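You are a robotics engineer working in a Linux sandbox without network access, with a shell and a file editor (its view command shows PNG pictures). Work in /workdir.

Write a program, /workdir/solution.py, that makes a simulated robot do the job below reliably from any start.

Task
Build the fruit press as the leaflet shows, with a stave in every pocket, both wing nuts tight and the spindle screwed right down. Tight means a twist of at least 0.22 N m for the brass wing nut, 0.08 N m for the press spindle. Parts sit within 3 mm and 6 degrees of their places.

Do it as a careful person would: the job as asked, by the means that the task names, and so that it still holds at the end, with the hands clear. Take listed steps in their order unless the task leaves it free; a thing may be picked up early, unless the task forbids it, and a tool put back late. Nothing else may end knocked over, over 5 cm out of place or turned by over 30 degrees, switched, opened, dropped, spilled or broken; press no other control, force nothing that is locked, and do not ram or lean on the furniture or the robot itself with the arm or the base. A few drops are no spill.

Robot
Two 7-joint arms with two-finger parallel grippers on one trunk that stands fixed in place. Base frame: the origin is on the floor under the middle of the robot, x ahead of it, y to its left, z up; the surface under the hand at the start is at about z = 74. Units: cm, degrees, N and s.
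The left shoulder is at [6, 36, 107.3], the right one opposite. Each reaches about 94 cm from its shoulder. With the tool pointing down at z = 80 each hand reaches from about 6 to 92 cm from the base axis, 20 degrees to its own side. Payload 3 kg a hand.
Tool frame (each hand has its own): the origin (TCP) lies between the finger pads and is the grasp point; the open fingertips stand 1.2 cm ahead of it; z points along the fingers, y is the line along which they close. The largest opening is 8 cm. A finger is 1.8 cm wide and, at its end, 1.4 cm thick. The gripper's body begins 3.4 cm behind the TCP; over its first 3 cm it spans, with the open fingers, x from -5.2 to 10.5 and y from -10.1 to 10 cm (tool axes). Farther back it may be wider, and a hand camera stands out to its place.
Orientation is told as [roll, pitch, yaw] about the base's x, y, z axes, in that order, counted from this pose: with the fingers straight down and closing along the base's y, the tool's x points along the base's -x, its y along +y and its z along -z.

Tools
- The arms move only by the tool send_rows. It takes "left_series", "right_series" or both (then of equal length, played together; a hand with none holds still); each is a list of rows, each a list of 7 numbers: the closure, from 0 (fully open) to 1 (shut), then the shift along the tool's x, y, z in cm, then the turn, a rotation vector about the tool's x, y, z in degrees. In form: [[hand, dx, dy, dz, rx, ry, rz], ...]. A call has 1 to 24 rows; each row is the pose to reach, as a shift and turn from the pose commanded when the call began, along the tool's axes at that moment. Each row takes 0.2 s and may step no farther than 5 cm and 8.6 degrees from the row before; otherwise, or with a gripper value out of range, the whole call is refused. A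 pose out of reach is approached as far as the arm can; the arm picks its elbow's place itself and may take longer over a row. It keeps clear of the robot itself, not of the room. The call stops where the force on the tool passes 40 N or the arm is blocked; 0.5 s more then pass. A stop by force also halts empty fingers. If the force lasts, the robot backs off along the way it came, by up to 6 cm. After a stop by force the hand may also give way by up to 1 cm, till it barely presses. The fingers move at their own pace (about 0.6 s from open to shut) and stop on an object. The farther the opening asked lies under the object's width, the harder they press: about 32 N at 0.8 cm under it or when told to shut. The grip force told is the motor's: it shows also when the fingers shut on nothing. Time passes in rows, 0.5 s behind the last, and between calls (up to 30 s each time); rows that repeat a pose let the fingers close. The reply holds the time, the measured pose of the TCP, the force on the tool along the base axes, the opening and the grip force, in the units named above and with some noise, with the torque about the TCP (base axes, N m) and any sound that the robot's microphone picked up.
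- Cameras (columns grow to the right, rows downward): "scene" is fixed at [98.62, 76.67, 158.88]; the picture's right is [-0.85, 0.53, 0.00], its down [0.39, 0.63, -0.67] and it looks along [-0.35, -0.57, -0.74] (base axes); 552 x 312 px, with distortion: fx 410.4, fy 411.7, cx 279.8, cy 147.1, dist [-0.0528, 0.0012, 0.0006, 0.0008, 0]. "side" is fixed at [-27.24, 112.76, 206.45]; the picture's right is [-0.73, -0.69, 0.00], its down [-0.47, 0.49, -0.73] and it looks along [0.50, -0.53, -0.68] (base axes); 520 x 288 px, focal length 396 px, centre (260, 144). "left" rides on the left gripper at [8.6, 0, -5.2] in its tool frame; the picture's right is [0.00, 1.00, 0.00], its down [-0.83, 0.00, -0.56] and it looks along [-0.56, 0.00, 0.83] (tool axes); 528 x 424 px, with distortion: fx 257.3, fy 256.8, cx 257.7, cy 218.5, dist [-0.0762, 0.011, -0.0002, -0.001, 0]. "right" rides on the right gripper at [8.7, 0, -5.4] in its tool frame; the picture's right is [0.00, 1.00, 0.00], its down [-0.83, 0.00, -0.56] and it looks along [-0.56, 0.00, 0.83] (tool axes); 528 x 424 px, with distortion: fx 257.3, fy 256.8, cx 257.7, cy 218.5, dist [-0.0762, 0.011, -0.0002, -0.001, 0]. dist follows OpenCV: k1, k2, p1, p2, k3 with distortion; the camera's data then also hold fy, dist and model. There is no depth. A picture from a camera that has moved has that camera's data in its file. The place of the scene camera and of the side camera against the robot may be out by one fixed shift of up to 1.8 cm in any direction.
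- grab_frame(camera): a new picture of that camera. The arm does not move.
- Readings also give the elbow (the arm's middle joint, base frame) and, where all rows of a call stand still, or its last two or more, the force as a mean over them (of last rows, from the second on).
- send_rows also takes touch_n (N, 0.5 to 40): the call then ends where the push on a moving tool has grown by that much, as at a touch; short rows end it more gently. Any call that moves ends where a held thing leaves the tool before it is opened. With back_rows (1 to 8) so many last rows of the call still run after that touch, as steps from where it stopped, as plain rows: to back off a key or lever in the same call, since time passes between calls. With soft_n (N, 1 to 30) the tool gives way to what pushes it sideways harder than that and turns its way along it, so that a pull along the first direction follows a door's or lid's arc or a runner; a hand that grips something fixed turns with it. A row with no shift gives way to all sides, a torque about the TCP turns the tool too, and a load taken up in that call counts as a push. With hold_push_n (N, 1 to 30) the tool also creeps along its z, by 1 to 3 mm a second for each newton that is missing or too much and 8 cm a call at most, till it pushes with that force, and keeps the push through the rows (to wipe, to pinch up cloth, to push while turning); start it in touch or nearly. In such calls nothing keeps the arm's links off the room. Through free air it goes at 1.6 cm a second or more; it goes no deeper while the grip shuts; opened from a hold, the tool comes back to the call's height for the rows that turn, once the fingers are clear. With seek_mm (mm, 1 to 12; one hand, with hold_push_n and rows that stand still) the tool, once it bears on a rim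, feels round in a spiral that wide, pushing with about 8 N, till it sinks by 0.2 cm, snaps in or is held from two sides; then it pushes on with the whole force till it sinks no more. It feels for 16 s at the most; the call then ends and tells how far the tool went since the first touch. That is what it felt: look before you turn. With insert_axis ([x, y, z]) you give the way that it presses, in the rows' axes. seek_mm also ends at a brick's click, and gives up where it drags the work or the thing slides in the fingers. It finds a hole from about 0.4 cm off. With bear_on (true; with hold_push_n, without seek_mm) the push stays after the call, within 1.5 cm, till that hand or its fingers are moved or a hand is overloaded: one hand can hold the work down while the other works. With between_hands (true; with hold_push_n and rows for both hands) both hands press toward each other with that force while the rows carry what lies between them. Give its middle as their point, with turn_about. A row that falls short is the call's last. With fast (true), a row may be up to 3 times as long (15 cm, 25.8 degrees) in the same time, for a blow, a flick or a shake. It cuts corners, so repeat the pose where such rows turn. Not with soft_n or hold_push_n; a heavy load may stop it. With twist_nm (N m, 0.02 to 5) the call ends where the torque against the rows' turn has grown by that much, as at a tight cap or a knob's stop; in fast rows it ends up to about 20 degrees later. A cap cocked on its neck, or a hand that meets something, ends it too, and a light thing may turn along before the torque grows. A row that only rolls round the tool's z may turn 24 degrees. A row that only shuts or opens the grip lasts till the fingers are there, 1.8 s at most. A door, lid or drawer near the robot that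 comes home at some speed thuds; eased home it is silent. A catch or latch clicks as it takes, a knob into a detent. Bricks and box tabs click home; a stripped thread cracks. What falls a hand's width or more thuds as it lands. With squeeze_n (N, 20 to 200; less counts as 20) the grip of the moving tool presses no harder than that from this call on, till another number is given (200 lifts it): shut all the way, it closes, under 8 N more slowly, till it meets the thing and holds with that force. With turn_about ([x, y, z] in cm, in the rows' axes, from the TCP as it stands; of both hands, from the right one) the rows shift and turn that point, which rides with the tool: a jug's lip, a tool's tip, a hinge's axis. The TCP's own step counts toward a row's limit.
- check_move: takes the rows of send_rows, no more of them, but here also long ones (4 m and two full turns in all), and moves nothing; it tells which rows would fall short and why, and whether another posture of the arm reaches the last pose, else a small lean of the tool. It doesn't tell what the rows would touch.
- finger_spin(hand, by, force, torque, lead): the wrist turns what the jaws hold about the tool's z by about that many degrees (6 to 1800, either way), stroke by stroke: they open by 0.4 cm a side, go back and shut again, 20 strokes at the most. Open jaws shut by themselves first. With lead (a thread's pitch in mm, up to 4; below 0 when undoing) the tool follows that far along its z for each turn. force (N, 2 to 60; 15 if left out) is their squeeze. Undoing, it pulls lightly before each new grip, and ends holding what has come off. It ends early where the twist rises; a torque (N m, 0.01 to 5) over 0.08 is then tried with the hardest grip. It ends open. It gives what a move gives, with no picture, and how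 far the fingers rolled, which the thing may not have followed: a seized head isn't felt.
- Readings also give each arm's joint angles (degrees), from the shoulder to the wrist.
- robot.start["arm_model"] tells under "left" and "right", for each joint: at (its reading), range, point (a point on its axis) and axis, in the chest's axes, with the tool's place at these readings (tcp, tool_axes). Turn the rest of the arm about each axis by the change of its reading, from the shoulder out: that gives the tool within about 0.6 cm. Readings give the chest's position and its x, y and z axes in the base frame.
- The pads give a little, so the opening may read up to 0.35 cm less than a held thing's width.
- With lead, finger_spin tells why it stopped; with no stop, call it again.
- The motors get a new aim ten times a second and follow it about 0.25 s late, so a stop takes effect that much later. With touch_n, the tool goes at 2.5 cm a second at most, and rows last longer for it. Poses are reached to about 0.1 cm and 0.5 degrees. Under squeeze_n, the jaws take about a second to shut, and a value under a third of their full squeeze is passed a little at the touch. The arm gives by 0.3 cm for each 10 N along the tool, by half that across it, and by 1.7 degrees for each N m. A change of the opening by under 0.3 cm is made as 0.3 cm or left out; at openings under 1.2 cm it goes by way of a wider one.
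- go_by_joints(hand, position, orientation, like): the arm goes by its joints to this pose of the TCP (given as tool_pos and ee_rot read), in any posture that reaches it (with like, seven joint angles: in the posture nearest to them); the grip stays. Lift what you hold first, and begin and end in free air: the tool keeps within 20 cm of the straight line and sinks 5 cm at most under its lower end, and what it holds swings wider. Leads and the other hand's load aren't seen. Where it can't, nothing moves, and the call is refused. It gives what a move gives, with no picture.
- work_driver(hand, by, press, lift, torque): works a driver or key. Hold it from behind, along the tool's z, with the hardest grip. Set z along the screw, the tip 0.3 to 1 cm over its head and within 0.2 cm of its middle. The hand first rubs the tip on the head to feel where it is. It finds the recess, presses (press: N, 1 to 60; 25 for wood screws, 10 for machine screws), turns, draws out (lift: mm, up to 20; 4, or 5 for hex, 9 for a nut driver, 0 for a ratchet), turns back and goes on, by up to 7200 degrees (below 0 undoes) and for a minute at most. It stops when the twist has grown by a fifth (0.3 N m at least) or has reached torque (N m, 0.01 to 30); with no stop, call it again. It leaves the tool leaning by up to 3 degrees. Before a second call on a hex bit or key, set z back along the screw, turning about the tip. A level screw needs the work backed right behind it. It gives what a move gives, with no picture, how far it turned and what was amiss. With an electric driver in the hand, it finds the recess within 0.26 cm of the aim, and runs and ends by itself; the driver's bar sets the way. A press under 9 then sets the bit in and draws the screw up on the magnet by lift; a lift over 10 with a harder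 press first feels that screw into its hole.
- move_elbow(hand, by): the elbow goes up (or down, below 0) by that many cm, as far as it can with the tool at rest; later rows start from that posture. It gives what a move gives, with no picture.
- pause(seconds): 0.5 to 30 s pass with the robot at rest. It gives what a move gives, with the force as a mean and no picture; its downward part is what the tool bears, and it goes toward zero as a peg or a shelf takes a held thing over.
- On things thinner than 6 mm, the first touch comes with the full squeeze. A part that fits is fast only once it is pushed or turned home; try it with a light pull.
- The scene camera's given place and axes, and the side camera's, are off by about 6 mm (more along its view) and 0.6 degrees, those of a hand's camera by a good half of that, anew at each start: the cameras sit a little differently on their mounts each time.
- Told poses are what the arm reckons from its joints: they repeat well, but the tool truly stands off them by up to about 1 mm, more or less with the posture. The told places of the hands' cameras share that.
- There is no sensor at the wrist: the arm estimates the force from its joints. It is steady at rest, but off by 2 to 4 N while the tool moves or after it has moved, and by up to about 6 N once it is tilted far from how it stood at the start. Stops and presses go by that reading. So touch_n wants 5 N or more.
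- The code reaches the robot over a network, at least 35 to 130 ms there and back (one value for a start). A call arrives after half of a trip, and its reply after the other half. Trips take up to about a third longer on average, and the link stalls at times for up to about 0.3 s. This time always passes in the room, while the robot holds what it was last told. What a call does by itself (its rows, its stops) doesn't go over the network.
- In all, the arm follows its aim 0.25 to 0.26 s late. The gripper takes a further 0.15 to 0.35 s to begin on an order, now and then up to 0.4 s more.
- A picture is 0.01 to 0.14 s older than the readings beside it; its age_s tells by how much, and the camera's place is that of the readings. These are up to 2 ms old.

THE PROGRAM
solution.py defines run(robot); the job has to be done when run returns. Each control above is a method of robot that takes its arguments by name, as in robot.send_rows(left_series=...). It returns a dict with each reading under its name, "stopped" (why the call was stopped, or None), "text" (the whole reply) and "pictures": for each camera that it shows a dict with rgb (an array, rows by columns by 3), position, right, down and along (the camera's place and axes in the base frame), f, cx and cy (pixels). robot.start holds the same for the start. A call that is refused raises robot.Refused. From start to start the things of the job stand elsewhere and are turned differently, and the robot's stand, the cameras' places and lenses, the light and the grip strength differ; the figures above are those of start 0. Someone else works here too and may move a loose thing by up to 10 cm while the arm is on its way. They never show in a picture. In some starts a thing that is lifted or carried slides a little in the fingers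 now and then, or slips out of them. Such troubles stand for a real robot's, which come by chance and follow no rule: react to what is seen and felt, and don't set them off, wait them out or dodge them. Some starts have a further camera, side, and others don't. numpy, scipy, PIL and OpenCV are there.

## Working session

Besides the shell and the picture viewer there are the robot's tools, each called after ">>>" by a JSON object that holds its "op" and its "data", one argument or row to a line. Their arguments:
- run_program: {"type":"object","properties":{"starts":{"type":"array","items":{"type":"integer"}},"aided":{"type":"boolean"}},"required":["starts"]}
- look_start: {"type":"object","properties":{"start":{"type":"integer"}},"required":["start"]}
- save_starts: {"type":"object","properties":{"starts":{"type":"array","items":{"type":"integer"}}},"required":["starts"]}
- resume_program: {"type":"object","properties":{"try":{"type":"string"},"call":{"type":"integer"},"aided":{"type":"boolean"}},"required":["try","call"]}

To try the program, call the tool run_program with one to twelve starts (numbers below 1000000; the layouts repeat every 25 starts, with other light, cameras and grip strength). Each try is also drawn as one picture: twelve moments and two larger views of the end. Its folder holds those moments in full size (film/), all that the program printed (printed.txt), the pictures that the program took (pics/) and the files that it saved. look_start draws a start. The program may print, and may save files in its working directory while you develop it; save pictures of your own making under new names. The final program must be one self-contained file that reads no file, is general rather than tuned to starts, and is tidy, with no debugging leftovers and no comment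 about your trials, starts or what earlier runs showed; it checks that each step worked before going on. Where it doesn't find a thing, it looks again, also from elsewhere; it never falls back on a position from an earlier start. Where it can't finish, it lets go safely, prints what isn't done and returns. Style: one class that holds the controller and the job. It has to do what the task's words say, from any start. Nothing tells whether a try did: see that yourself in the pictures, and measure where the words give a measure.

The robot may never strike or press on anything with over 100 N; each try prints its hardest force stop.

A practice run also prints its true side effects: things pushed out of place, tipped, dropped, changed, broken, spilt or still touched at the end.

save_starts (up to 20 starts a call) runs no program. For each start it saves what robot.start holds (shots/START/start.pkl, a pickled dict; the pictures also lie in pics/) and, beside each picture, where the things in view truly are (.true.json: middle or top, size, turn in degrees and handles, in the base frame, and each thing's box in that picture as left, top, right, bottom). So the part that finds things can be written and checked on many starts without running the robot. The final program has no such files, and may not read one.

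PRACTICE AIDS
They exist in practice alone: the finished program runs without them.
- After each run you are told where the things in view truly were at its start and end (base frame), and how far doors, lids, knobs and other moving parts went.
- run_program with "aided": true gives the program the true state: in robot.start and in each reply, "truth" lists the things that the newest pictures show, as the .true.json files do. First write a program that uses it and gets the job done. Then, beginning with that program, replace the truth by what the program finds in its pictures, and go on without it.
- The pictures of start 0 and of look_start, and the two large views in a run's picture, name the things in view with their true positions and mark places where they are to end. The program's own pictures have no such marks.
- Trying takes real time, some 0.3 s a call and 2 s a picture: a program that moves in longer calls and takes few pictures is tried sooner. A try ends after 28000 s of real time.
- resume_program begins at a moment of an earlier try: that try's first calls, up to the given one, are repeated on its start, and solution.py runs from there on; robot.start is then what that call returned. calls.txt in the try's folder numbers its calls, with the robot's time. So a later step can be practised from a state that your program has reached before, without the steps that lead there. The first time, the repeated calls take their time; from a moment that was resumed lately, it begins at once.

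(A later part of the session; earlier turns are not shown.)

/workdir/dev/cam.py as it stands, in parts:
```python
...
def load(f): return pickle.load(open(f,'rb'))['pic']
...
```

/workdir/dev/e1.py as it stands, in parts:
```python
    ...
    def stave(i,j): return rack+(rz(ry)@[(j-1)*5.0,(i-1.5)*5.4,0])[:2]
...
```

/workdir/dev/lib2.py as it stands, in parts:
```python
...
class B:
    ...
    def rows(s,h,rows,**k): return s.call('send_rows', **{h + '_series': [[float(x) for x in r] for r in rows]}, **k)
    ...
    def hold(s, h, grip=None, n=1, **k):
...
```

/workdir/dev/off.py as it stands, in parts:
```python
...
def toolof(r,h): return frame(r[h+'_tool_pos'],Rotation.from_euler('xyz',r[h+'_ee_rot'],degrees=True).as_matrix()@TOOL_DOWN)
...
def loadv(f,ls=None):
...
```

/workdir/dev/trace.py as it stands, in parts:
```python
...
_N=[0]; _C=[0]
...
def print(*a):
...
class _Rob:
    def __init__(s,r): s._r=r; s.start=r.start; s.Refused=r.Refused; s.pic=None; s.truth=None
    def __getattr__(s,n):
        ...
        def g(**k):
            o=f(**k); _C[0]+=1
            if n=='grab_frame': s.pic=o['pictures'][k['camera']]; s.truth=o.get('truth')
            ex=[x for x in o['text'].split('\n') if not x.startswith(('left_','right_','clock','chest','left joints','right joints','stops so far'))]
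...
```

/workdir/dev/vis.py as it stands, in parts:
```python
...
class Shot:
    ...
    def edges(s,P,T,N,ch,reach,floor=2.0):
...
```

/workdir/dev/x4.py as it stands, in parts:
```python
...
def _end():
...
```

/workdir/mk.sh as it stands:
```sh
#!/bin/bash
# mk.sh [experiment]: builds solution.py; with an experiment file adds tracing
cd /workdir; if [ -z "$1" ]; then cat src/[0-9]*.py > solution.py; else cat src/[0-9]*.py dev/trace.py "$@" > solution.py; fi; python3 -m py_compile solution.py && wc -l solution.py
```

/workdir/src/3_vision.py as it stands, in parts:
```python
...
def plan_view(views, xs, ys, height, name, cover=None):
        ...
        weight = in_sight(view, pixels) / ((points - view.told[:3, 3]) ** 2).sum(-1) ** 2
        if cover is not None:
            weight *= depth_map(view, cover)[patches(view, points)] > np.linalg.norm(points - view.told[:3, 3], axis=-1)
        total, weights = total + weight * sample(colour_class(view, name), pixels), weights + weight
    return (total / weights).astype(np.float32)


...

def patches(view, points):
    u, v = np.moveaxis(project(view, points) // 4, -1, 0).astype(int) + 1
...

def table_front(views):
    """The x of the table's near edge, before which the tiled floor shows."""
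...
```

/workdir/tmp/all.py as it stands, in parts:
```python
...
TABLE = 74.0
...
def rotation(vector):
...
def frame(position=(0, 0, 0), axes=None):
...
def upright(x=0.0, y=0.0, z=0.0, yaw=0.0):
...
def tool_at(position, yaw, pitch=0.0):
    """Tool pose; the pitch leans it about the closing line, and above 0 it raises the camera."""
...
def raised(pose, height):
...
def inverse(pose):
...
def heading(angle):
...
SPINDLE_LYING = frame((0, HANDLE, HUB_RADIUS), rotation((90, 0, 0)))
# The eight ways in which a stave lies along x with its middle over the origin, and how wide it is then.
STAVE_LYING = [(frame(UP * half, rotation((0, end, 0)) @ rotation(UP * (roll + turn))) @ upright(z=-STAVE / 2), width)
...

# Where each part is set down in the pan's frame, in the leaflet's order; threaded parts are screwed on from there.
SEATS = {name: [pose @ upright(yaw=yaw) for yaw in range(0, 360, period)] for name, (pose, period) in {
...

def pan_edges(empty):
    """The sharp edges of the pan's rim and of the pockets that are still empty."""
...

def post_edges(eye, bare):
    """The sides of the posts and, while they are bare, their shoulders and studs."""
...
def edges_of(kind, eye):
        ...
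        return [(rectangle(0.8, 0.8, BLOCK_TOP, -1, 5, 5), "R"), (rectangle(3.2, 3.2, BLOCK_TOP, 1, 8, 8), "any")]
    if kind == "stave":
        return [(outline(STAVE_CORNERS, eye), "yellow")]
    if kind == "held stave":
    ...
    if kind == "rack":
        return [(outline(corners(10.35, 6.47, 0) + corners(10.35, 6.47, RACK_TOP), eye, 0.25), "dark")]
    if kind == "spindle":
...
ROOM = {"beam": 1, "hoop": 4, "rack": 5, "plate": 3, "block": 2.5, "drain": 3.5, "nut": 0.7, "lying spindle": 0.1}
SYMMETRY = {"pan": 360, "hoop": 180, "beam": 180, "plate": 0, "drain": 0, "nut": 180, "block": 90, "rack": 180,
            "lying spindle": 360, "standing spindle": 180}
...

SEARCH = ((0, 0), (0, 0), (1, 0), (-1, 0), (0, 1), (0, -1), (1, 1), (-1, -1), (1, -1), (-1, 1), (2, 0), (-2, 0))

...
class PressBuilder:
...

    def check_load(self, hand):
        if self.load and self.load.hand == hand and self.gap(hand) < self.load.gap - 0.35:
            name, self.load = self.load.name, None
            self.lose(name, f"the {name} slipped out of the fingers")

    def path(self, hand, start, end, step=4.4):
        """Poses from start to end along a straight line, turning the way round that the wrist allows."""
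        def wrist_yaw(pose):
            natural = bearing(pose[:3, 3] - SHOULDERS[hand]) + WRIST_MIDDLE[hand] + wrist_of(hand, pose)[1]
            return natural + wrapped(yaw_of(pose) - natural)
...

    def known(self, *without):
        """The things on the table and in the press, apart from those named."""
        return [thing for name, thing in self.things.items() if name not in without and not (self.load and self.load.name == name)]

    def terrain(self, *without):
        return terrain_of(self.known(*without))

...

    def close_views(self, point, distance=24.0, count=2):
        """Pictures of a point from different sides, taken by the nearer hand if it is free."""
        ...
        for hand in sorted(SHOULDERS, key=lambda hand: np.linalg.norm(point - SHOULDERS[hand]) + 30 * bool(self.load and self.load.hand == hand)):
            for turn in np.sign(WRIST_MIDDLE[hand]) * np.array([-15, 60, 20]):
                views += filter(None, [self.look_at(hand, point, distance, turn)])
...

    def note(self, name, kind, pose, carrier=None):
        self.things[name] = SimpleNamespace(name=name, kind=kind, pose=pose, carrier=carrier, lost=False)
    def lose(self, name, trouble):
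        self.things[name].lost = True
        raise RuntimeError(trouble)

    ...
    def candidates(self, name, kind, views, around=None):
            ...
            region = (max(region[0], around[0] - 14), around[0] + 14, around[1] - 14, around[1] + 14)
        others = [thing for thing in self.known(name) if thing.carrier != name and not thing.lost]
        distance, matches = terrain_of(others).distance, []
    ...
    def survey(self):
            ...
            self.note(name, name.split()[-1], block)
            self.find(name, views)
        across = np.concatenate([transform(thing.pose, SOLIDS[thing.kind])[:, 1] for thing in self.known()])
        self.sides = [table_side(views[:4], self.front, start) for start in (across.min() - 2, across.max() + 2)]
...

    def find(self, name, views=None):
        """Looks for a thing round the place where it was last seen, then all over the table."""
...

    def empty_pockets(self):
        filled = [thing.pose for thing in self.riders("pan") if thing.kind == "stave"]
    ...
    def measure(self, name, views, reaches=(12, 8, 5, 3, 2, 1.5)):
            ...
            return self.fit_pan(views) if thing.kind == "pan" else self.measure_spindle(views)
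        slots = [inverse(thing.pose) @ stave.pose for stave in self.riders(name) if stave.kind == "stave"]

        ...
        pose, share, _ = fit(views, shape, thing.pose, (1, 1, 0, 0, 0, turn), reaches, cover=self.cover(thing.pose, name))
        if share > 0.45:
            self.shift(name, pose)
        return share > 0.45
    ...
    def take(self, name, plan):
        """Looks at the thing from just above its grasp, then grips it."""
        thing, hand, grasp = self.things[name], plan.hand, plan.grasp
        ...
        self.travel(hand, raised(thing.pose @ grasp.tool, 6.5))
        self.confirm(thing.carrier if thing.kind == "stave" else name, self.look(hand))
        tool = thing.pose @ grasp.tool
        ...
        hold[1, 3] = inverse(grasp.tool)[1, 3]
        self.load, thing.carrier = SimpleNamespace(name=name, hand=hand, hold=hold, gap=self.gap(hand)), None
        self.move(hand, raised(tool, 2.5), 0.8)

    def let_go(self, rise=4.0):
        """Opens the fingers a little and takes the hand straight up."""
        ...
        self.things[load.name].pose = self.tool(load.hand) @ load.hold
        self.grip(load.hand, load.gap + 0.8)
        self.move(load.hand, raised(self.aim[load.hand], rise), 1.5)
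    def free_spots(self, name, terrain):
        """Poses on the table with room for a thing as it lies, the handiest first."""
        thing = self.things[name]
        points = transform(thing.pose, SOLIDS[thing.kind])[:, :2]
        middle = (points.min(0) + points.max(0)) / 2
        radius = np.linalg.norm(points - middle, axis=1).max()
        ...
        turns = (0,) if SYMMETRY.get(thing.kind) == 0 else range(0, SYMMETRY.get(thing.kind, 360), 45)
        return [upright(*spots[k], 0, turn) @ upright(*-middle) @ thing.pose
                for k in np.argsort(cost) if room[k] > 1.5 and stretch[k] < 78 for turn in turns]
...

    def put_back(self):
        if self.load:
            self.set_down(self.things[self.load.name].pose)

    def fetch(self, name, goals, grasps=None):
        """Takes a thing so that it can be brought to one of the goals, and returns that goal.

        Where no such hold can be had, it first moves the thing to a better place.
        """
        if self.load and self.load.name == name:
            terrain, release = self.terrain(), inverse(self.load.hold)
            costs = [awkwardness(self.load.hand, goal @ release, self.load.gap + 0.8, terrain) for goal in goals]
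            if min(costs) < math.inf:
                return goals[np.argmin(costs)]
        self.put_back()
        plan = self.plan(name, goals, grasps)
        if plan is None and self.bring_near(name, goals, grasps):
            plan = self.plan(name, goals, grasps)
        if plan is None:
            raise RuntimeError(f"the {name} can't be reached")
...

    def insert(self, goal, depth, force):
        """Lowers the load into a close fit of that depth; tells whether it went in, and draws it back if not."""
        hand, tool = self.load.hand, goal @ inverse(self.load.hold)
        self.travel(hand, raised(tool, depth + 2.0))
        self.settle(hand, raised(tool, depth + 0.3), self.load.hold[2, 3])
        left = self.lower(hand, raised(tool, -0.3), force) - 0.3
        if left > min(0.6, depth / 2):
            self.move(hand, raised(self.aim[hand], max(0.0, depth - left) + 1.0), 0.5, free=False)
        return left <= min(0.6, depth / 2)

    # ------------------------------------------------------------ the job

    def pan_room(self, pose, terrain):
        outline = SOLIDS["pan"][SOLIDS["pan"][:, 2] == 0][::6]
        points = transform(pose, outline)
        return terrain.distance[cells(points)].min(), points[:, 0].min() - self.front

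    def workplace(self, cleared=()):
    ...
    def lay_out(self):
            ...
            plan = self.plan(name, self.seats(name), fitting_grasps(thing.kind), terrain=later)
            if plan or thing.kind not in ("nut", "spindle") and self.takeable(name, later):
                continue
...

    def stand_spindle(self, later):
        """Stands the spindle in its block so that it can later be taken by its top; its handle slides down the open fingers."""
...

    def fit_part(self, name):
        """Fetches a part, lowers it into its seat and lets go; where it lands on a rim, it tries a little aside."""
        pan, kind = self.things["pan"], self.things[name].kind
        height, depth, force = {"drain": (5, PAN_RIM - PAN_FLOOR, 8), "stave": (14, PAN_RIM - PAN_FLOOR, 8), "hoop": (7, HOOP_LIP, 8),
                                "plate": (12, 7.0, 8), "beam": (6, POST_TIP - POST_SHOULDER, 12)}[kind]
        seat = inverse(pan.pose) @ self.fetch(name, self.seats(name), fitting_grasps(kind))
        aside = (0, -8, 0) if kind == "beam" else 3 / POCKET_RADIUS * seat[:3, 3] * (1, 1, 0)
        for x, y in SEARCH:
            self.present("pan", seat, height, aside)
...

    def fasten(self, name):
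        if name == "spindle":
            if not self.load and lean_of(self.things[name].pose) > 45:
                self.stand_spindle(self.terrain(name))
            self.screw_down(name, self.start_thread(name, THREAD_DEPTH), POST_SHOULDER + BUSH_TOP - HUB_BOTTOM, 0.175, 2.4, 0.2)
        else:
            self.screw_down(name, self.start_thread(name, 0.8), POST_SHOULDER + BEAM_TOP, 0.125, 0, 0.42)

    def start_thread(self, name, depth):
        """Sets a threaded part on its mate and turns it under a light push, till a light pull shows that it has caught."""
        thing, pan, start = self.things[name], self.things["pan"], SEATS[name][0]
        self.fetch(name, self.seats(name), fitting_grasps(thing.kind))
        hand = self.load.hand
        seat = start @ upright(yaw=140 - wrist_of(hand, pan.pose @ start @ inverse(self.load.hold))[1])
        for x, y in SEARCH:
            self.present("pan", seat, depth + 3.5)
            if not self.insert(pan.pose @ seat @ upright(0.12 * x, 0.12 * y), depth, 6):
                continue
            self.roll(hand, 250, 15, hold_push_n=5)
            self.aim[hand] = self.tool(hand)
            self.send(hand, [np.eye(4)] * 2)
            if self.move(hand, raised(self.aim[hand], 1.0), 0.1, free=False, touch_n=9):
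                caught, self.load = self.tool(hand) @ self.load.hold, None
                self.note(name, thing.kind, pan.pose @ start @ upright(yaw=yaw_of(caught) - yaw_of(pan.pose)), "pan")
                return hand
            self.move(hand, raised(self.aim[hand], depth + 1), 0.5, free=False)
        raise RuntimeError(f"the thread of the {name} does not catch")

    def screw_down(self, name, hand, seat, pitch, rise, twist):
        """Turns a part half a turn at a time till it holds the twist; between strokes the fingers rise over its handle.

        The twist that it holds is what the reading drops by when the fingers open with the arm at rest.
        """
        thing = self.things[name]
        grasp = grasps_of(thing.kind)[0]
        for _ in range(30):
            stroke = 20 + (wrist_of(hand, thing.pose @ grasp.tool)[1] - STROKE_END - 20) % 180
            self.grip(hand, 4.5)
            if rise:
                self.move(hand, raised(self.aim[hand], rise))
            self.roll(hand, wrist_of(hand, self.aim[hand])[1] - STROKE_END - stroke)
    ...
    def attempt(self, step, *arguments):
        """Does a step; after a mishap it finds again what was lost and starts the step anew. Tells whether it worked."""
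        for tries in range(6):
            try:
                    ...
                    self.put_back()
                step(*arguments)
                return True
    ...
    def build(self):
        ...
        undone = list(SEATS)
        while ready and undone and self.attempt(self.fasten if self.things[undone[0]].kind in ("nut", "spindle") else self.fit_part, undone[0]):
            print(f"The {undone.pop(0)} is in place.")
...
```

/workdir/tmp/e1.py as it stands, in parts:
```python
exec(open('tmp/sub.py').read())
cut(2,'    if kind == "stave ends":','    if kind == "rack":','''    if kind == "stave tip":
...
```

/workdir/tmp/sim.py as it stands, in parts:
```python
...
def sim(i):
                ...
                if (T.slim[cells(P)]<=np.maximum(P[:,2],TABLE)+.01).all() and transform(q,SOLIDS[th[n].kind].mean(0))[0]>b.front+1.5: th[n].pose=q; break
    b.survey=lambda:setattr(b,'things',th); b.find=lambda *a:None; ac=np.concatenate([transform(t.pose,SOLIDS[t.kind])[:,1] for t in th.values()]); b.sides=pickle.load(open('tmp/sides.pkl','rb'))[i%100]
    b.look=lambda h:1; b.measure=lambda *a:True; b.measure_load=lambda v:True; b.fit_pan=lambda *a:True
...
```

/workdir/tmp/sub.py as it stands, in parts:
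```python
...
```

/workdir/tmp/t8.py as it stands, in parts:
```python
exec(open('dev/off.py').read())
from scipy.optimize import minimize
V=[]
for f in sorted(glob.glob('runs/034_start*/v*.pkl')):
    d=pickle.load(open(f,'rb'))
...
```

```bash
cd /workdir; python3 - <<'EOF'
exec(open('tmp/sub.py').read())
sub(2,'corners(10.35, 6.47, 0) + corners(10.35, 6.47, RACK_TOP)','corners(10.35, 6.55, 0) + corners(10.35, 6.55, RACK_TOP)')
sub(2,'''def post_edges(eye, bare):''','''def rack_edges(eye, staves):
    """The rack's outline, the staves that stand in it at those poses, and its empty slots."""
    outlines = [placed(pose, outline(STAVE_CORNERS, transform(inverse(pose), eye))) for pose in staves]
    slots = [placed(slot, rectangle(1.2, 0.55, RACK_TOP - RACK_FLOOR, -1, 5, 3)) for slot in SLOTS if all(apart(slot, pose) > 1 for pose in staves)]
    return edges_of("rack", eye) + [(edges[edges[:, 2] > RACK_TOP + 0.5], "yellow") for edges in outlines] + [(edges, "R") for edges in slots]


def post_edges(eye, bare):''')
EOF
cat > tmp/t9.py <<'EOF'
exec(open('dev/off.py').read())
import collections
R=collections.defaultdict(list)
CL={'drain':'steel','stave':'yellow','hoop':'red','plate':'yellow','beam':'red','nut':'yellow','spindle':'steel'}
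for f in sorted(glob.glob('runs/034_start*/v*.pkl')):
    d=pickle.load(open(f,'rb'))
    if 'spindle' not in d['things'] or 'pan' not in d['things']: continue
    b=PressBuilder.__new__(PressBuilder); b.things=d['things']; b.load=d['load']; b.reading=d['read']; h='left' if '_left' in f else 'right'; T=toolof(d['read'],h)
    order=list(SEATS); done=[n for n in order if b.fitted(n)]; tests=[]
    if d['load'] and d['load'].name in order and apart(T,b.things['pan'].pose)<14 and len(done)<19 and d['load'].name==order[len(done)]:
        if done: tests.append((done[-1],b.things[done[-1]].pose,'pan',1))
        n=order[len(done)]; tests.append((n,b.seats(n)[0],'pan',0))
    st=[t for t in b.things.values() if t.carrier=='rack']
    if not d['load'] and st and abs(T[2,3]-89.7)<.3 and apart(T,st[0].pose)<.3:
        tests.append((st[0].name,st[0].pose,'rack',1)); k=12-len(st)
        if k: tests.append((f'stave {k}',b.things['rack'].pose@SLOTS[k-1],'rack',0))
    if not tests: continue
    v=loadv(f)
    for n,pose,base,there in tests:
        kind=b.things[n].kind; cover=b.cover(pose,n)
        if d['load'] and d['load'].name==n: cover=np.vstack([cover,transform(T@d['load'].hold,SOLIDS[kind])])
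        p,s,_=fit([v],shape_of(kind),pose,(.15,.15,.05,0,0,0 if kind in('drain','plate') else 2),(4,3,2),cover=cover)
        P=transform(p,SOLIDS[kind]*(.85,.85,1) if kind!='hoop' else SOLIDS[kind]); px=project(v,P); ok=in_sight(v,px)&(np.linalg.norm(P-v.told[:3,3],axis=1)<depth_map(v,cover)[patches(v,P)]+.5)
        c=sample(colour_class(v,CL[kind]),px[ok][None][:,:30000]).mean() if ok.sum()>20 else np.nan
        R[kind,base,there].append((s,c,ok.mean()))
for k in sorted(R): a=np.array(R[k]); print(k,len(a),'share',np.nanpercentile(a[:,0],[0,10,50,90,100]).round(2),'colour',np.nanpercentile(a[:,1],[0,10,50,90,100]).round(2),'vis',np.median(a[:,2]).round(2))
EOF
python3 tmp/t9.py 2>&1 | grep -v -i warn
```

```text
('beam', 'pan', 0) 9 share [0.21 0.23 0.29 0.32 0.34] colour [0.13 0.15 0.16 0.17 0.18] vis 0.92
('beam', 'pan', 1) 9 share [0.85 0.87 0.9  0.91 0.92] colour [0.67 0.69 0.74 0.77 0.77] vis 0.8
('drain', 'pan', 0) 11 share [0.   0.36 0.45 0.62 0.64] colour [0.   0.   0.02 0.09 0.12] vis 0.15
('drain', 'pan', 1) 12 share [0.79 0.83 0.92 0.96 0.97] colour [0.71 0.71 0.74 0.76 0.79] vis 0.92
('hoop', 'pan', 0) 9 share [0.15 0.15 0.2  0.27 0.28] colour [0.03 0.03 0.55 0.61 0.61] vis 0.39
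('hoop', 'pan', 1) 9 share [0.76 0.76 0.81 0.89 0.95] colour [0.83 0.84 0.91 0.92 0.93] vis 0.39
('nut', 'pan', 0) 19 share [0.   0.   0.   0.14 0.18] colour [0. 0. 0. 0. 0.] vis 1.0
('nut', 'pan', 1) 19 share [0.   0.   0.46 0.67 0.78] colour [0.53 0.54 0.59 0.71 0.73] vis 0.69
('plate', 'pan', 0) 9 share [0. 0. 0. 0. 0.] colour [0.   0.   0.01 0.03 0.04] vis 0.23
('plate', 'pan', 1) 9 share [0.76 0.8  0.86 0.97 0.97] colour [0.31 0.47 0.58 0.67 0.7 ] vis 0.64
('spindle', 'pan', 0) 9 share [0.34 0.38 0.49 0.62 0.65] colour [0.03 0.04 0.12 0.14 0.16] vis 0.57
('stave', 'pan', 0) 116 share [0.12 0.19 0.31 0.4  0.63] colour [0.   0.   0.   0.16 0.39] vis 0.7
('stave', 'pan', 1) 113 share [0.   0.68 0.8  0.87 0.96] colour [0.28 0.37 0.49 0.61 0.92] vis 0.8
('stave', 'rack', 0) 102 share [0.   0.   0.   0.   0.52] colour [0.   0.   0.   0.   0.01] vis 0.47
('stave', 'rack', 1) 113 share [0.   0.83 1.   1.   1.  ] colour [0.25 0.47 0.61 0.76 0.83] vis 0.81
```

```bash
cd /workdir; cat > tmp/e2.py <<'EOF'
exec(open('tmp/sub.py').read())
cut(5,'    def check_load(self, hand):','    def path(','''    def check_load(self, hand):
        """Notices when the load has left the fingers; it is then to be looked for below the hand."""
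        if self.load and self.load.hand == hand and (self.gap(hand) < 0.15 or "left the tool" in self.reading["text"]):
            thing, last = self.things[self.load.name], self.tool(hand) @ self.load.hold
            thing.pose = upright(*(last - thing.pose)[:2, 3]) @ thing.pose
            self.load, self.opening[hand] = None, 8.0
            self.lose(thing.name, f"the {thing.name} slipped out of the fingers")

''')
cut(6,'    def known(self','    def terrain(','''    def known(self, *without):
        """The things whose places on the table and in the press are known, apart from those named."""
        without += (self.load.name,) if self.load else ()
        return [thing for name, thing in self.things.items() if name not in without and not thing.lost]

''')
sub(6,'np.array([-15, 60, 20])','np.array([-15, 60, 150, -95, 20])')
sub(6,'''        self.things[name].lost = True
        raise''','''        self.things[name].lost, self.things[name].carrier = True, None
        raise''')
sub(6,'if thing.carrier != name and not thing.lost]','if thing.carrier != name]')
sub(6,'''            self.find(name, views)
''','''            if not self.find(name, views):
                raise RuntimeError(f"the {name} is nowhere to be seen")
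''')
cut(6,'    def find(self, name','    def empty_pockets','''    def homes(self, name):
        """The places that are made for a part, each with the thing that it is in."""
        base = {"stave": "rack", "spindle": "block"}.get(self.things[name].kind)
        taken = [thing.pose for thing in self.riders("rack")]
        seats = {"rack": SLOTS, "block": [upright(z=BLOCK_TOP - HUB_BOTTOM, yaw=yaw) for yaw in range(0, 180, 30)]}.get(base, [])
        homes = [(base, self.things[base].pose @ seat) for seat in seats] + [("pan", self.things["pan"].pose @ seat) for seat in SEATS.get(name, [])[:6]]
        return [(base, pose) for base, pose in homes if base != "rack" or all(apart(pose, other) > 1 for other in taken)]

    def find_at_home(self, name, views):
        """Tells whether a part has come to rest in a place that is made for it, near where it was last seen."""
        thing, best = self.things[name], 0.45
        threaded, last = thing.kind in THREADS, thing.pose
        spread = (0.1, 0.1, 0.5 * threaded, 0, 0, 10 * threaded)
        for base, home in self.homes(name):
            if apart(home, last) < 14:
                cover = self.cover(home, name)
                pose, share, _ = fit(views, shape_of(thing.kind), home, spread, (10, 7, 5, 3, 2)[0 if threaded else 2:], cover=cover)
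                if share > best and apart(pose, home) < 0.4 and colour_share(views, thing.kind, pose, cover) > 0.22:
                    best, thing.pose, thing.carrier = share, pose if threaded else home, base
        return best > 0.45

    def find(self, name, views=None):
        """Looks for a thing round the place where it was last seen, then all over the table; tells whether it was found."""
        thing = self.things[name]
        last, thing.lost, thing.carrier = thing.pose, False, None
        for attempt in range(4):
            around = None if attempt % 2 or views else last[:3, 3]
            views = views or (self.overview(2.0 * attempt) if around is None else self.close_views(around, 30 + 2 * attempt))
            if around is not None and self.find_at_home(name, views):
                return True
            if thing.kind == "stave" and around is not None:
                views += self.close_views(around, 30 + 2 * attempt, 4, len(views))
            for pose in self.candidates(name, thing.kind, views, around):
                if thing.kind == "rack":
                    pose = pose @ upright(yaw=180 * (abs(wrapped(yaw_of(pose) - yaw_of(last))) > 90))
                self.shift(name, pose)
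                if self.inspect(name):
                    return True
            self.shift(name, last)
            views = None
        thing.lost = True
        return False

''')
cut(6,'    def close_views(','    def note(','''    def close_views(self, point, distance=24.0, count=2, first=0):
        """Pictures of a point from different sides, taken by the nearer hand if it is free; the first sides may be left out."""
        views = []
        for hand in sorted(SHOULDERS, key=lambda hand: np.linalg.norm(point - SHOULDERS[hand]) + 30 * bool(self.load and self.load.hand == hand)):
            for turn in np.sign(WRIST_MIDDLE[hand]) * np.array([-15, 60, 150, -95, 20][first:]):
                views += filter(None, [self.look_at(hand, point, distance, turn)])
                if len(views) == count - first:
                    return views
        return views

''')
cut(6,'''        slots = [inverse(thing.pose) @ stave.pose''','''        if share > 0.45:
            self.shift''','''        staves = [inverse(thing.pose) @ stave.pose for stave in self.riders(name)]
        shape = functools.partial(rack_edges, staves=staves) if name == "rack" else shape_of(thing.kind)
        turn = 0 if thing.kind in ("drain", "plate") else 8
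        pose, share, _ = fit(views, shape, thing.pose, (1, 1, 0, 0, 0, turn), reaches, cover=self.cover(thing.pose, name))
''')
sub(3,'def table_front(views):','''def colour_share(views, kind, pose, cover):
    """How much of a part's colour the pictures show where it would be seen at a pose."""
    points, values = transform(pose, SOLIDS[kind][::3]), []
    for view in views:
        pixels = project(view, points)
        shown = in_sight(view, pixels) & unobstructed(view, points, cover, 0.5)
        values += list(sample(colour_class(view, COLOURS[kind]), pixels[None])[0][shown])
    return np.mean(values) if len(values) > 20 else 0.0


def table_front(views):''')
sub(3,'def patches(view, points):','''def unobstructed(view, points, cover, margin=0.0):
    """Which of the points lie in front of the cover's, or by less than the margin behind them."""
    nearest = np.inf if cover is None else depth_map(view, cover)[patches(view, points)]
    return np.linalg.norm(points - view.told[:3, 3], axis=-1) < nearest + margin


def patches(view, points):''')
cut(3,'''        if cover is not None:
            weight *=''','''        total, weights = total +''','''        weight *= unobstructed(view, points, cover)
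''')
sub(2,'SYMMETRY = {','''COLOURS = {"drain": "steel", "stave": "yellow", "hoop": "red", "plate": "yellow", "beam": "red", "nut": "yellow", "spindle": "steel"}
SYMMETRY = {''')
sub(2,'''# Where each part is set down''','''# How deep a threaded part goes before its thread meets, its height when home, its pitch, how far the fingers must rise to pass
# over it, and the twist (N m) to leave it with.
THREADS = {"nut": SimpleNamespace(depth=0.8, home=POST_SHOULDER + BEAM_TOP, pitch=0.125, rise=0.0, twist=0.42),
           "spindle": SimpleNamespace(depth=THREAD_DEPTH, home=POST_SHOULDER + BUSH_TOP - HUB_BOTTOM, pitch=0.175, rise=2.4, twist=0.2)}

# Where each part is set down''')
sub(2,'''def pan_edges(empty):''','''def resting(kind, pose):
    """How a part comes to rest on the bare table when it is let go at a pose."""
    ways = {"stave": [lying for lying, _ in STAVE_LYING], "spindle": [SPINDLE_LYING, np.eye(4)]}.get(kind, [np.eye(4)])
    way = max(ways, key=lambda way: way[2, :3] @ pose[2, :3])
    turned = pose @ inverse(way)
    return upright(*turned[:2, 3], TABLE, yaw_of(turned)) @ way


def pan_edges(empty):''')
# handling
sub(7,'self.confirm(thing.carrier if thing.kind == "stave" else name,','self.confirm("rack" if thing.carrier == "rack" else name,')
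sub(7,'"""Looks at the thing from just above its grasp, then grips it."""','"""Looks at the thing from just above its grasp, grips it and, unless it sits on its thread, lifts it."""')
cut(7,'        self.load, thing.carrier = Simple','    def let_go','''        seated, thing.carrier = self.fitted(name), None
        self.load = SimpleNamespace(name=name, hand=hand, hold=hold, grasp=grasp)
        if not seated:
            self.move(hand, raised(tool, 2.5), 0.8)

''')
sub(7,'self.grip(load.hand, load.gap + 0.8)','self.grip(load.hand, self.gap(load.hand) + 0.8)')
sub(7,'self.load.gap + 0.8, terrain)','self.load.grasp.width + 0.7, terrain)')
sub(7,'''        points = transform(thing.pose, SOLIDS[thing.kind])[:, :2]
''','''        rest = resting(thing.kind, thing.pose)
        points = transform(rest, SOLIDS[thing.kind])[:, :2]
''')
sub(7,'upright(*-middle) @ thing.pose','upright(*-middle) @ rest')
sub(7,'room for a thing as it lies, the handiest','room for a thing, the handiest')
cut(7,'    def put_back(self):','    def fetch(','''    def put_back(self):
        """Puts the load where it was taken from; it has to be found anew after that."""
        if self.load:
            thing = self.things[self.load.name]
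            self.set_down(thing.pose)
            thing.lost = True

''')
sub(7,'''        self.put_back()
        plan = self.plan(name, goals, grasps)
''','''        self.put_back()
        if self.things[name].lost:
            raise RuntimeError(f"the {name} has to be found first")
        plan = self.plan(name, goals, grasps)
''')
sub(7,'''        if self.load and self.load.name == name:
            terrain''','''        if self.load and self.load.name == name and (self.load.grasp.fits or not grasps):
            terrain''')
cut(7,'    def insert(',None,'''    def insert(self, goal, depth, force):
        """Lowers the load into a close fit of that depth; tells whether it went in, and draws it back if not.

        A load that meets the rim too early hangs that much lower in the fingers than was thought.
        """
        load, tool = self.load, goal @ inverse(self.load.hold)
        self.travel(load.hand, raised(tool, depth + 2.2))
        self.settle(load.hand, raised(tool, depth + 1.0), load.hold[2, 3])
        left = self.lower(load.hand, raised(tool, -0.3), force) - 0.3
        if left <= min(0.8, depth / 2):
            return True
        if 0.25 < left - depth < 1.5 and self.things[load.name].kind == "stave":
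            load.hold = inverse(tool) @ raised(goal, depth - left)
        self.move(load.hand, raised(self.aim[load.hand], max(0.0, depth - left) + 1.0), 0.5, free=False)
        return False

''')
sub(6,'''        if kind == "stave":
            pose = fit''','''        if kind == "stave" and load.grasp.fits:
            pose = fit''')
# job
cut(8,'    def stand_spindle(','    def fit_part(','''    def stand(self, name, base, goals, depth, full_depth):
        """Stands a part in a hole of the base: sets its foot in, lets it slide down the open fingers and draws them back."""
        kind, holder = self.things[name].kind, self.things[base]
        seat = inverse(holder.pose) @ self.fetch(name, goals)
        hand = self.load.hand
        for x, y in SEARCH:
            self.present(base, seat, depth + 3)
            if self.insert(holder.pose @ seat @ upright(0.15 * x, 0.15 * y), depth, 6):
                self.load = None
                self.note(name, kind, raised(holder.pose @ seat, depth - full_depth), base)
                self.grip(hand, 5.0)
                if lean_of(self.aim[hand]) > 10:
                    self.move(hand, frame(-4.5 * heading(bearing(self.aim[hand][:3, 2]))) @ self.aim[hand], 0.4)
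                return self.move(hand, raised(self.aim[hand], 6))
        raise RuntimeError(f"the {name} does not go into the {base}")

    def stand_spindle(self, later):
        """Stands the spindle in its block so that it can later be taken by its top."""
        goals = [goal for goal, rest in zip(self.block_seats(2.0), self.block_seats(HUB_BOTTOM))
                 if self.plan("spindle", self.seats("spindle"), fitting_grasps("spindle"), rest, later)]
        self.stand("spindle", "block", goals, 2.0, HUB_BOTTOM)
        if not self.inspect("spindle", 2):
            self.lose("spindle", "the spindle does not stand in its block")

    def ready_stave(self, name):
        """Sees to it that the stave of that name stands in the rack.

        One that has fallen is cleared off the pan, changes names with one that stands, and is stood up when the rack is empty.
        """
        thing, others = self.things[name], self.riders("rack")
        if thing.carrier or self.load and self.load.grasp.fits:
            return
        if others and not self.load:
            if not thing.lost and self.lies_on_pan(name):
                self.bring_near(name, None, None)
            other = others[0]
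            thing.name, other.name = other.name, name
            self.things[thing.name], self.things[name] = thing, other
            return
        depth = 1.2
        goals = [raised(pose, RACK_TOP - RACK_FLOOR - depth) @ flip for base, pose in self.homes(name) if base == "rack" for flip in STAVE_FLIPS]
        self.stand(name, "rack", goals, depth, RACK_TOP - RACK_FLOOR)
        if not self.find(name) or not self.things[name].carrier:
            raise RuntimeError(f"the {name} does not stand in the rack")

    def lies_on_pan(self, name):
        thing = self.things[name]
        return terrain_of([self.things["pan"]]).distance[cells(transform(thing.pose, SOLIDS[thing.kind]))].min() < 1

''')
sub(2,'# The eight ways','''STAVE_FLIPS = [upright(z=STAVE / 2) @ frame(axes=rotation(turn)) @ upright(z=-STAVE / 2) for turn in np.vstack([np.zeros(3), 180 * np.eye(3)])]
# The eight ways''')
sub(8,'''        pan, kind = self.things["pan"], self.things[name].kind
        height''','''        pan, kind = self.things["pan"], self.things[name].kind
        if kind == "stave":
            self.ready_stave(name)
        if self.fitted(name):
            return
        height''')
cut(8,'    def fasten(self, name):',None,'''    def fasten(self, name):
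        if name == "spindle" and (not self.load.grasp.fits if self.load else lean_of(self.things[name].pose) > 45):
            self.stand_spindle(self.terrain(name))
        self.screw_down(name, self.start_thread(name))

    def start_thread(self, name):
        """Sets a threaded part on its mate and turns it under a light push till it has caught; returns the hand."""
        thing, pan, start = self.things[name], self.things["pan"], SEATS[name][0]
        seated, depth = self.fitted(name), THREADS[thing.kind].depth
        self.fetch(name, self.seats(name), fitting_grasps(thing.kind))
        hand = self.load.hand
        if seated and self.has_caught(name, thing.pose):
            return hand
        seat = start @ upright(yaw=140 - wrist_of(hand, pan.pose @ start @ inverse(self.load.hold))[1])
        for x, y in SEARCH:
            self.present("pan", seat, depth + 3.5)
            if self.insert(pan.pose @ seat @ upright(0.12 * x, 0.12 * y), depth, 6):
                self.roll(hand, 250, 15, hold_push_n=5)
                self.aim[hand] = self.tool(hand)
                if self.has_caught(name, pan.pose @ start):
                    return hand
        raise RuntimeError(f"the thread of the {name} does not catch")

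    def has_caught(self, name, place):
        """Pulls lightly at a threaded part: if it holds, it is noted at that place, and if not, it is lifted off."""
        hand, kind = self.load.hand, self.things[name].kind
        self.send(hand, [np.eye(4)] * 2)
        if self.move(hand, raised(self.aim[hand], 1.0), 0.1, free=False, touch_n=9):
            yaw, self.load = yaw_of(self.tool(hand) @ self.load.hold), None
            self.note(name, kind, upright(*place[:3, 3], yaw), "pan")
            return True
        self.move(hand, raised(self.aim[hand], THREADS[kind].depth + 1), 0.5, free=False)
        return False

    def screw_down(self, name, hand):
        """Turns a part half a turn at a time till it holds its twist; between strokes the fingers rise over its handle.

        The twist that it holds is what the reading drops by when the fingers open with the arm at rest.
        """
        thing = self.things[name]
        grasp, thread = grasps_of(thing.kind)[0], THREADS[thing.kind]
        for _ in range(30):
            stroke = 20 + (wrist_of(hand, thing.pose @ grasp.tool)[1] - STROKE_END - 20) % 180
            self.grip(hand, 4.5)
            if thread.rise:
                self.move(hand, raised(self.aim[hand], thread.rise))
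            self.roll(hand, wrist_of(hand, self.aim[hand])[1] - STROKE_END - stroke)
            self.settle(hand, tool_at(transform(thing.pose, grasp.tool[:3, 3]), yaw_of(self.aim[hand])), within=0.08)
            if abs(self.grip(hand, 0) - grasp.width + 0.1) > 0.4:
                self.grip(hand, 4.5)
                self.move(hand, raised(self.aim[hand], 5))
                self.lose(name, f"the fingers missed the {name}")
            snug = self.roll(hand, stroke, 10, twist_nm=0.33)
            sunk = thread.pitch * (stroke + STROKE_END - wrist_of(hand, self.tool(hand))[1]) / 360
            thing.pose = upright(*thing.pose[:2, 3], max(TABLE + thread.home, thing.pose[2, 3] - sunk), yaw_of(self.tool(hand)))
            for _ in range(5 * snug):
                self.roll(hand, 6, 2)
                held = self.reading[hand + "_torque"][2]
                self.grip(hand, 4.5)
                thing.pose = upright(*thing.pose[:3, 3], yaw_of(self.tool(hand)))
                if held - self.reading[hand + "_torque"][2] > thread.twist:
                    self.move(hand, raised(self.aim[hand], 5))
                    if thing.pose[2, 3] - TABLE - thread.home > 3 * thread.pitch:
                        self.lose(name, f"the {name} is tight before it is down")
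                    return
                self.grip(hand, 0)
        raise RuntimeError(f"the {name} does not get tight")

''')
cut(9,'        for tries in range(6):','                step(*arguments)','''        for tries in range(9):
            try:
                if tries % 4 == 3:
                    self.put_back()
                for name in [name for name, thing in self.things.items() if thing.lost and tries]:
                    self.find(name)
''')
sub(9,'''self.fasten if self.things[undone[0]].kind in ("nut", "spindle") else''','''self.fasten if self.things[undone[0]].kind in THREADS else''')
sub(8,'thing.kind not in ("nut", "spindle") and','thing.kind not in THREADS and')
EOF
python3 tmp/e2.py && ./mk.sh && sed -i 's/b.find=lambda \*a:None/b.find=lambda *a:True/' tmp/sim.py && python3 tmp/sim.py 3 24 | cut -c1-250; grep -n "def depth_map" -A16 src/3_vision.py | tail -12
```

```text
1599 solution.py
3 7s c314 pan None/0 [0. 0.] 0 first :r0/2.9 >(62,-42) spindl:r0/3.2 >(51,-55) spindl:r40/1.0 drain:l0/1.8 hoop:r0/2.0 plate:l0/1.8 beam:r0/0.1 first :r0/1.4 second:r0/2.2 spindl:r0/0.0 | ['The press is built.'] []
24 8s c312 pan l/6 [-10.  -2.] 0 pan None/0 [0. 0.] 0 spindl:r0/3.4 >(61,-56) spindl:r40/0.8 drain:l0/2.0 hoop:r0/2.2 plate:l0/2.2 beam:r0/0.1 first :r0/1.5 second:r0/2.4 spindl:r0/0.1 | ['The press is built.'] []
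161-    return cv2.erode(depth, np.ones((3, 3)))
162-
163-
164-def unobstructed(view, points, cover, margin=0.0):
165-    """Which of the points lie in front of the cover's, or by less than the margin behind them."""
166-    nearest = np.inf if cover is None else depth_map(view, cover)[patches(view, points)]
167-    return np.linalg.norm(points - view.told[:3, 3], axis=-1) < nearest + margin
168-
169-
170-def patches(view, points):
171-    u, v = np.moveaxis(project(view, points) // 4, -1, 0).astype(int) + 1
172-    return v.clip(0, view.rgb.shape[0] // 4 + 1), u.clip(0, view.rgb.shape[1] // 4 + 1)
```

```bash
cd /workdir; python3 - <<'EOF'
exec(open('tmp/sub.py').read())
sub(6,'''if name not in without and not thing.lost]''','''if name not in without and not (thing.lost and thing.kind == "stave")]''')
sub(6,'if thing.carrier != name]','if thing.carrier != name and not thing.lost]')
sub(8,'''        depth = 1.2
''','''        if not self.load and not thing.lost and not self.inspect(name, 3):
            self.lose(name, f"the {name} is not where it was seen")
        depth = 1.2
''')
sub(4,'(2, 0), (-2, 0))','(2, 0), (-2, 0), (0, 2), (0, -2))')
sub('dev/trace.py','''            o=f(**k); _C[0]+=1
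''','''            if n=='send_rows' and s.drop is not None:
                key=[x for x in k if x.endswith('_series')][0]; rows=k[key]
                if rows[0][0]==1 and any(abs(v)>1e-6 for v in rows[-1][1:4]):
                    if len(rows)>s.drop:
                        w=s.last[key.replace('series','finger_gap')]
                        k[key]=[[1-(w+.5)/8 if i>=s.drop-1 else 1]+r[1:] for i,r in enumerate(rows[:s.drop+2])]; s.drop=None
                        f(**k); o=f(**{key:[[1,0,0,0,0,0,0]]}); _C[0]+=2; print('   INJECTED DROP')
                        o['stopped']='x'; o['text']='the held thing left the tool'; s.last=o; return o
                    s.drop-=len(rows)
            o=f(**k); _C[0]+=1; s.last=o
''')
sub('dev/trace.py','s.pic=None; s.truth=None','s.pic=None; s.truth=None; s.drop=None; s.last=r.start')
EOF
cat > dev/x6.py <<'EOF'
def run(robot):
    b=PressBuilder(_Rob(robot)); rg=np.random.default_rng(int(robot.start['pictures']['left']['rgb'].sum())%100000)
    def drop(name,row):
        b.robot.drop=row
        try: (b.fasten if 'nut' in name else b.fit_part)(name)
        except RuntimeError as e: print('dropped',name,row,e)
        b.robot.drop=None
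        if b.load or not b.things[name].lost: return
        n=_N[0]; b.close_views(b.things[name].pose[:3,3],30,4); print('CASE',name.replace(' ','_'),row,n+1,_N[0])
    try:
        b.attempt(b.survey); b.attempt(b.prepare_pan)
        for k in range(1,13):
            if k in (1,6,12): drop(f'stave {k}',int(rg.integers(6,14)))
            else:
                try: b.fit_part(f'stave {k}')
                except RuntimeError as e:
                    print('Trouble',e)
                    if b.load: break
        if not b.load:
            b.overview()
            for n in ('first nut','second nut'):
                if b.plan(n,b.seats(n),fitting_grasps('nut')): drop(n,int(rg.integers(6,13)))
    except Exception: print(_tb.format_exc())
    _end()
EOF
./mk.sh dev/x6.py
```

```text
1686 solution.py
```

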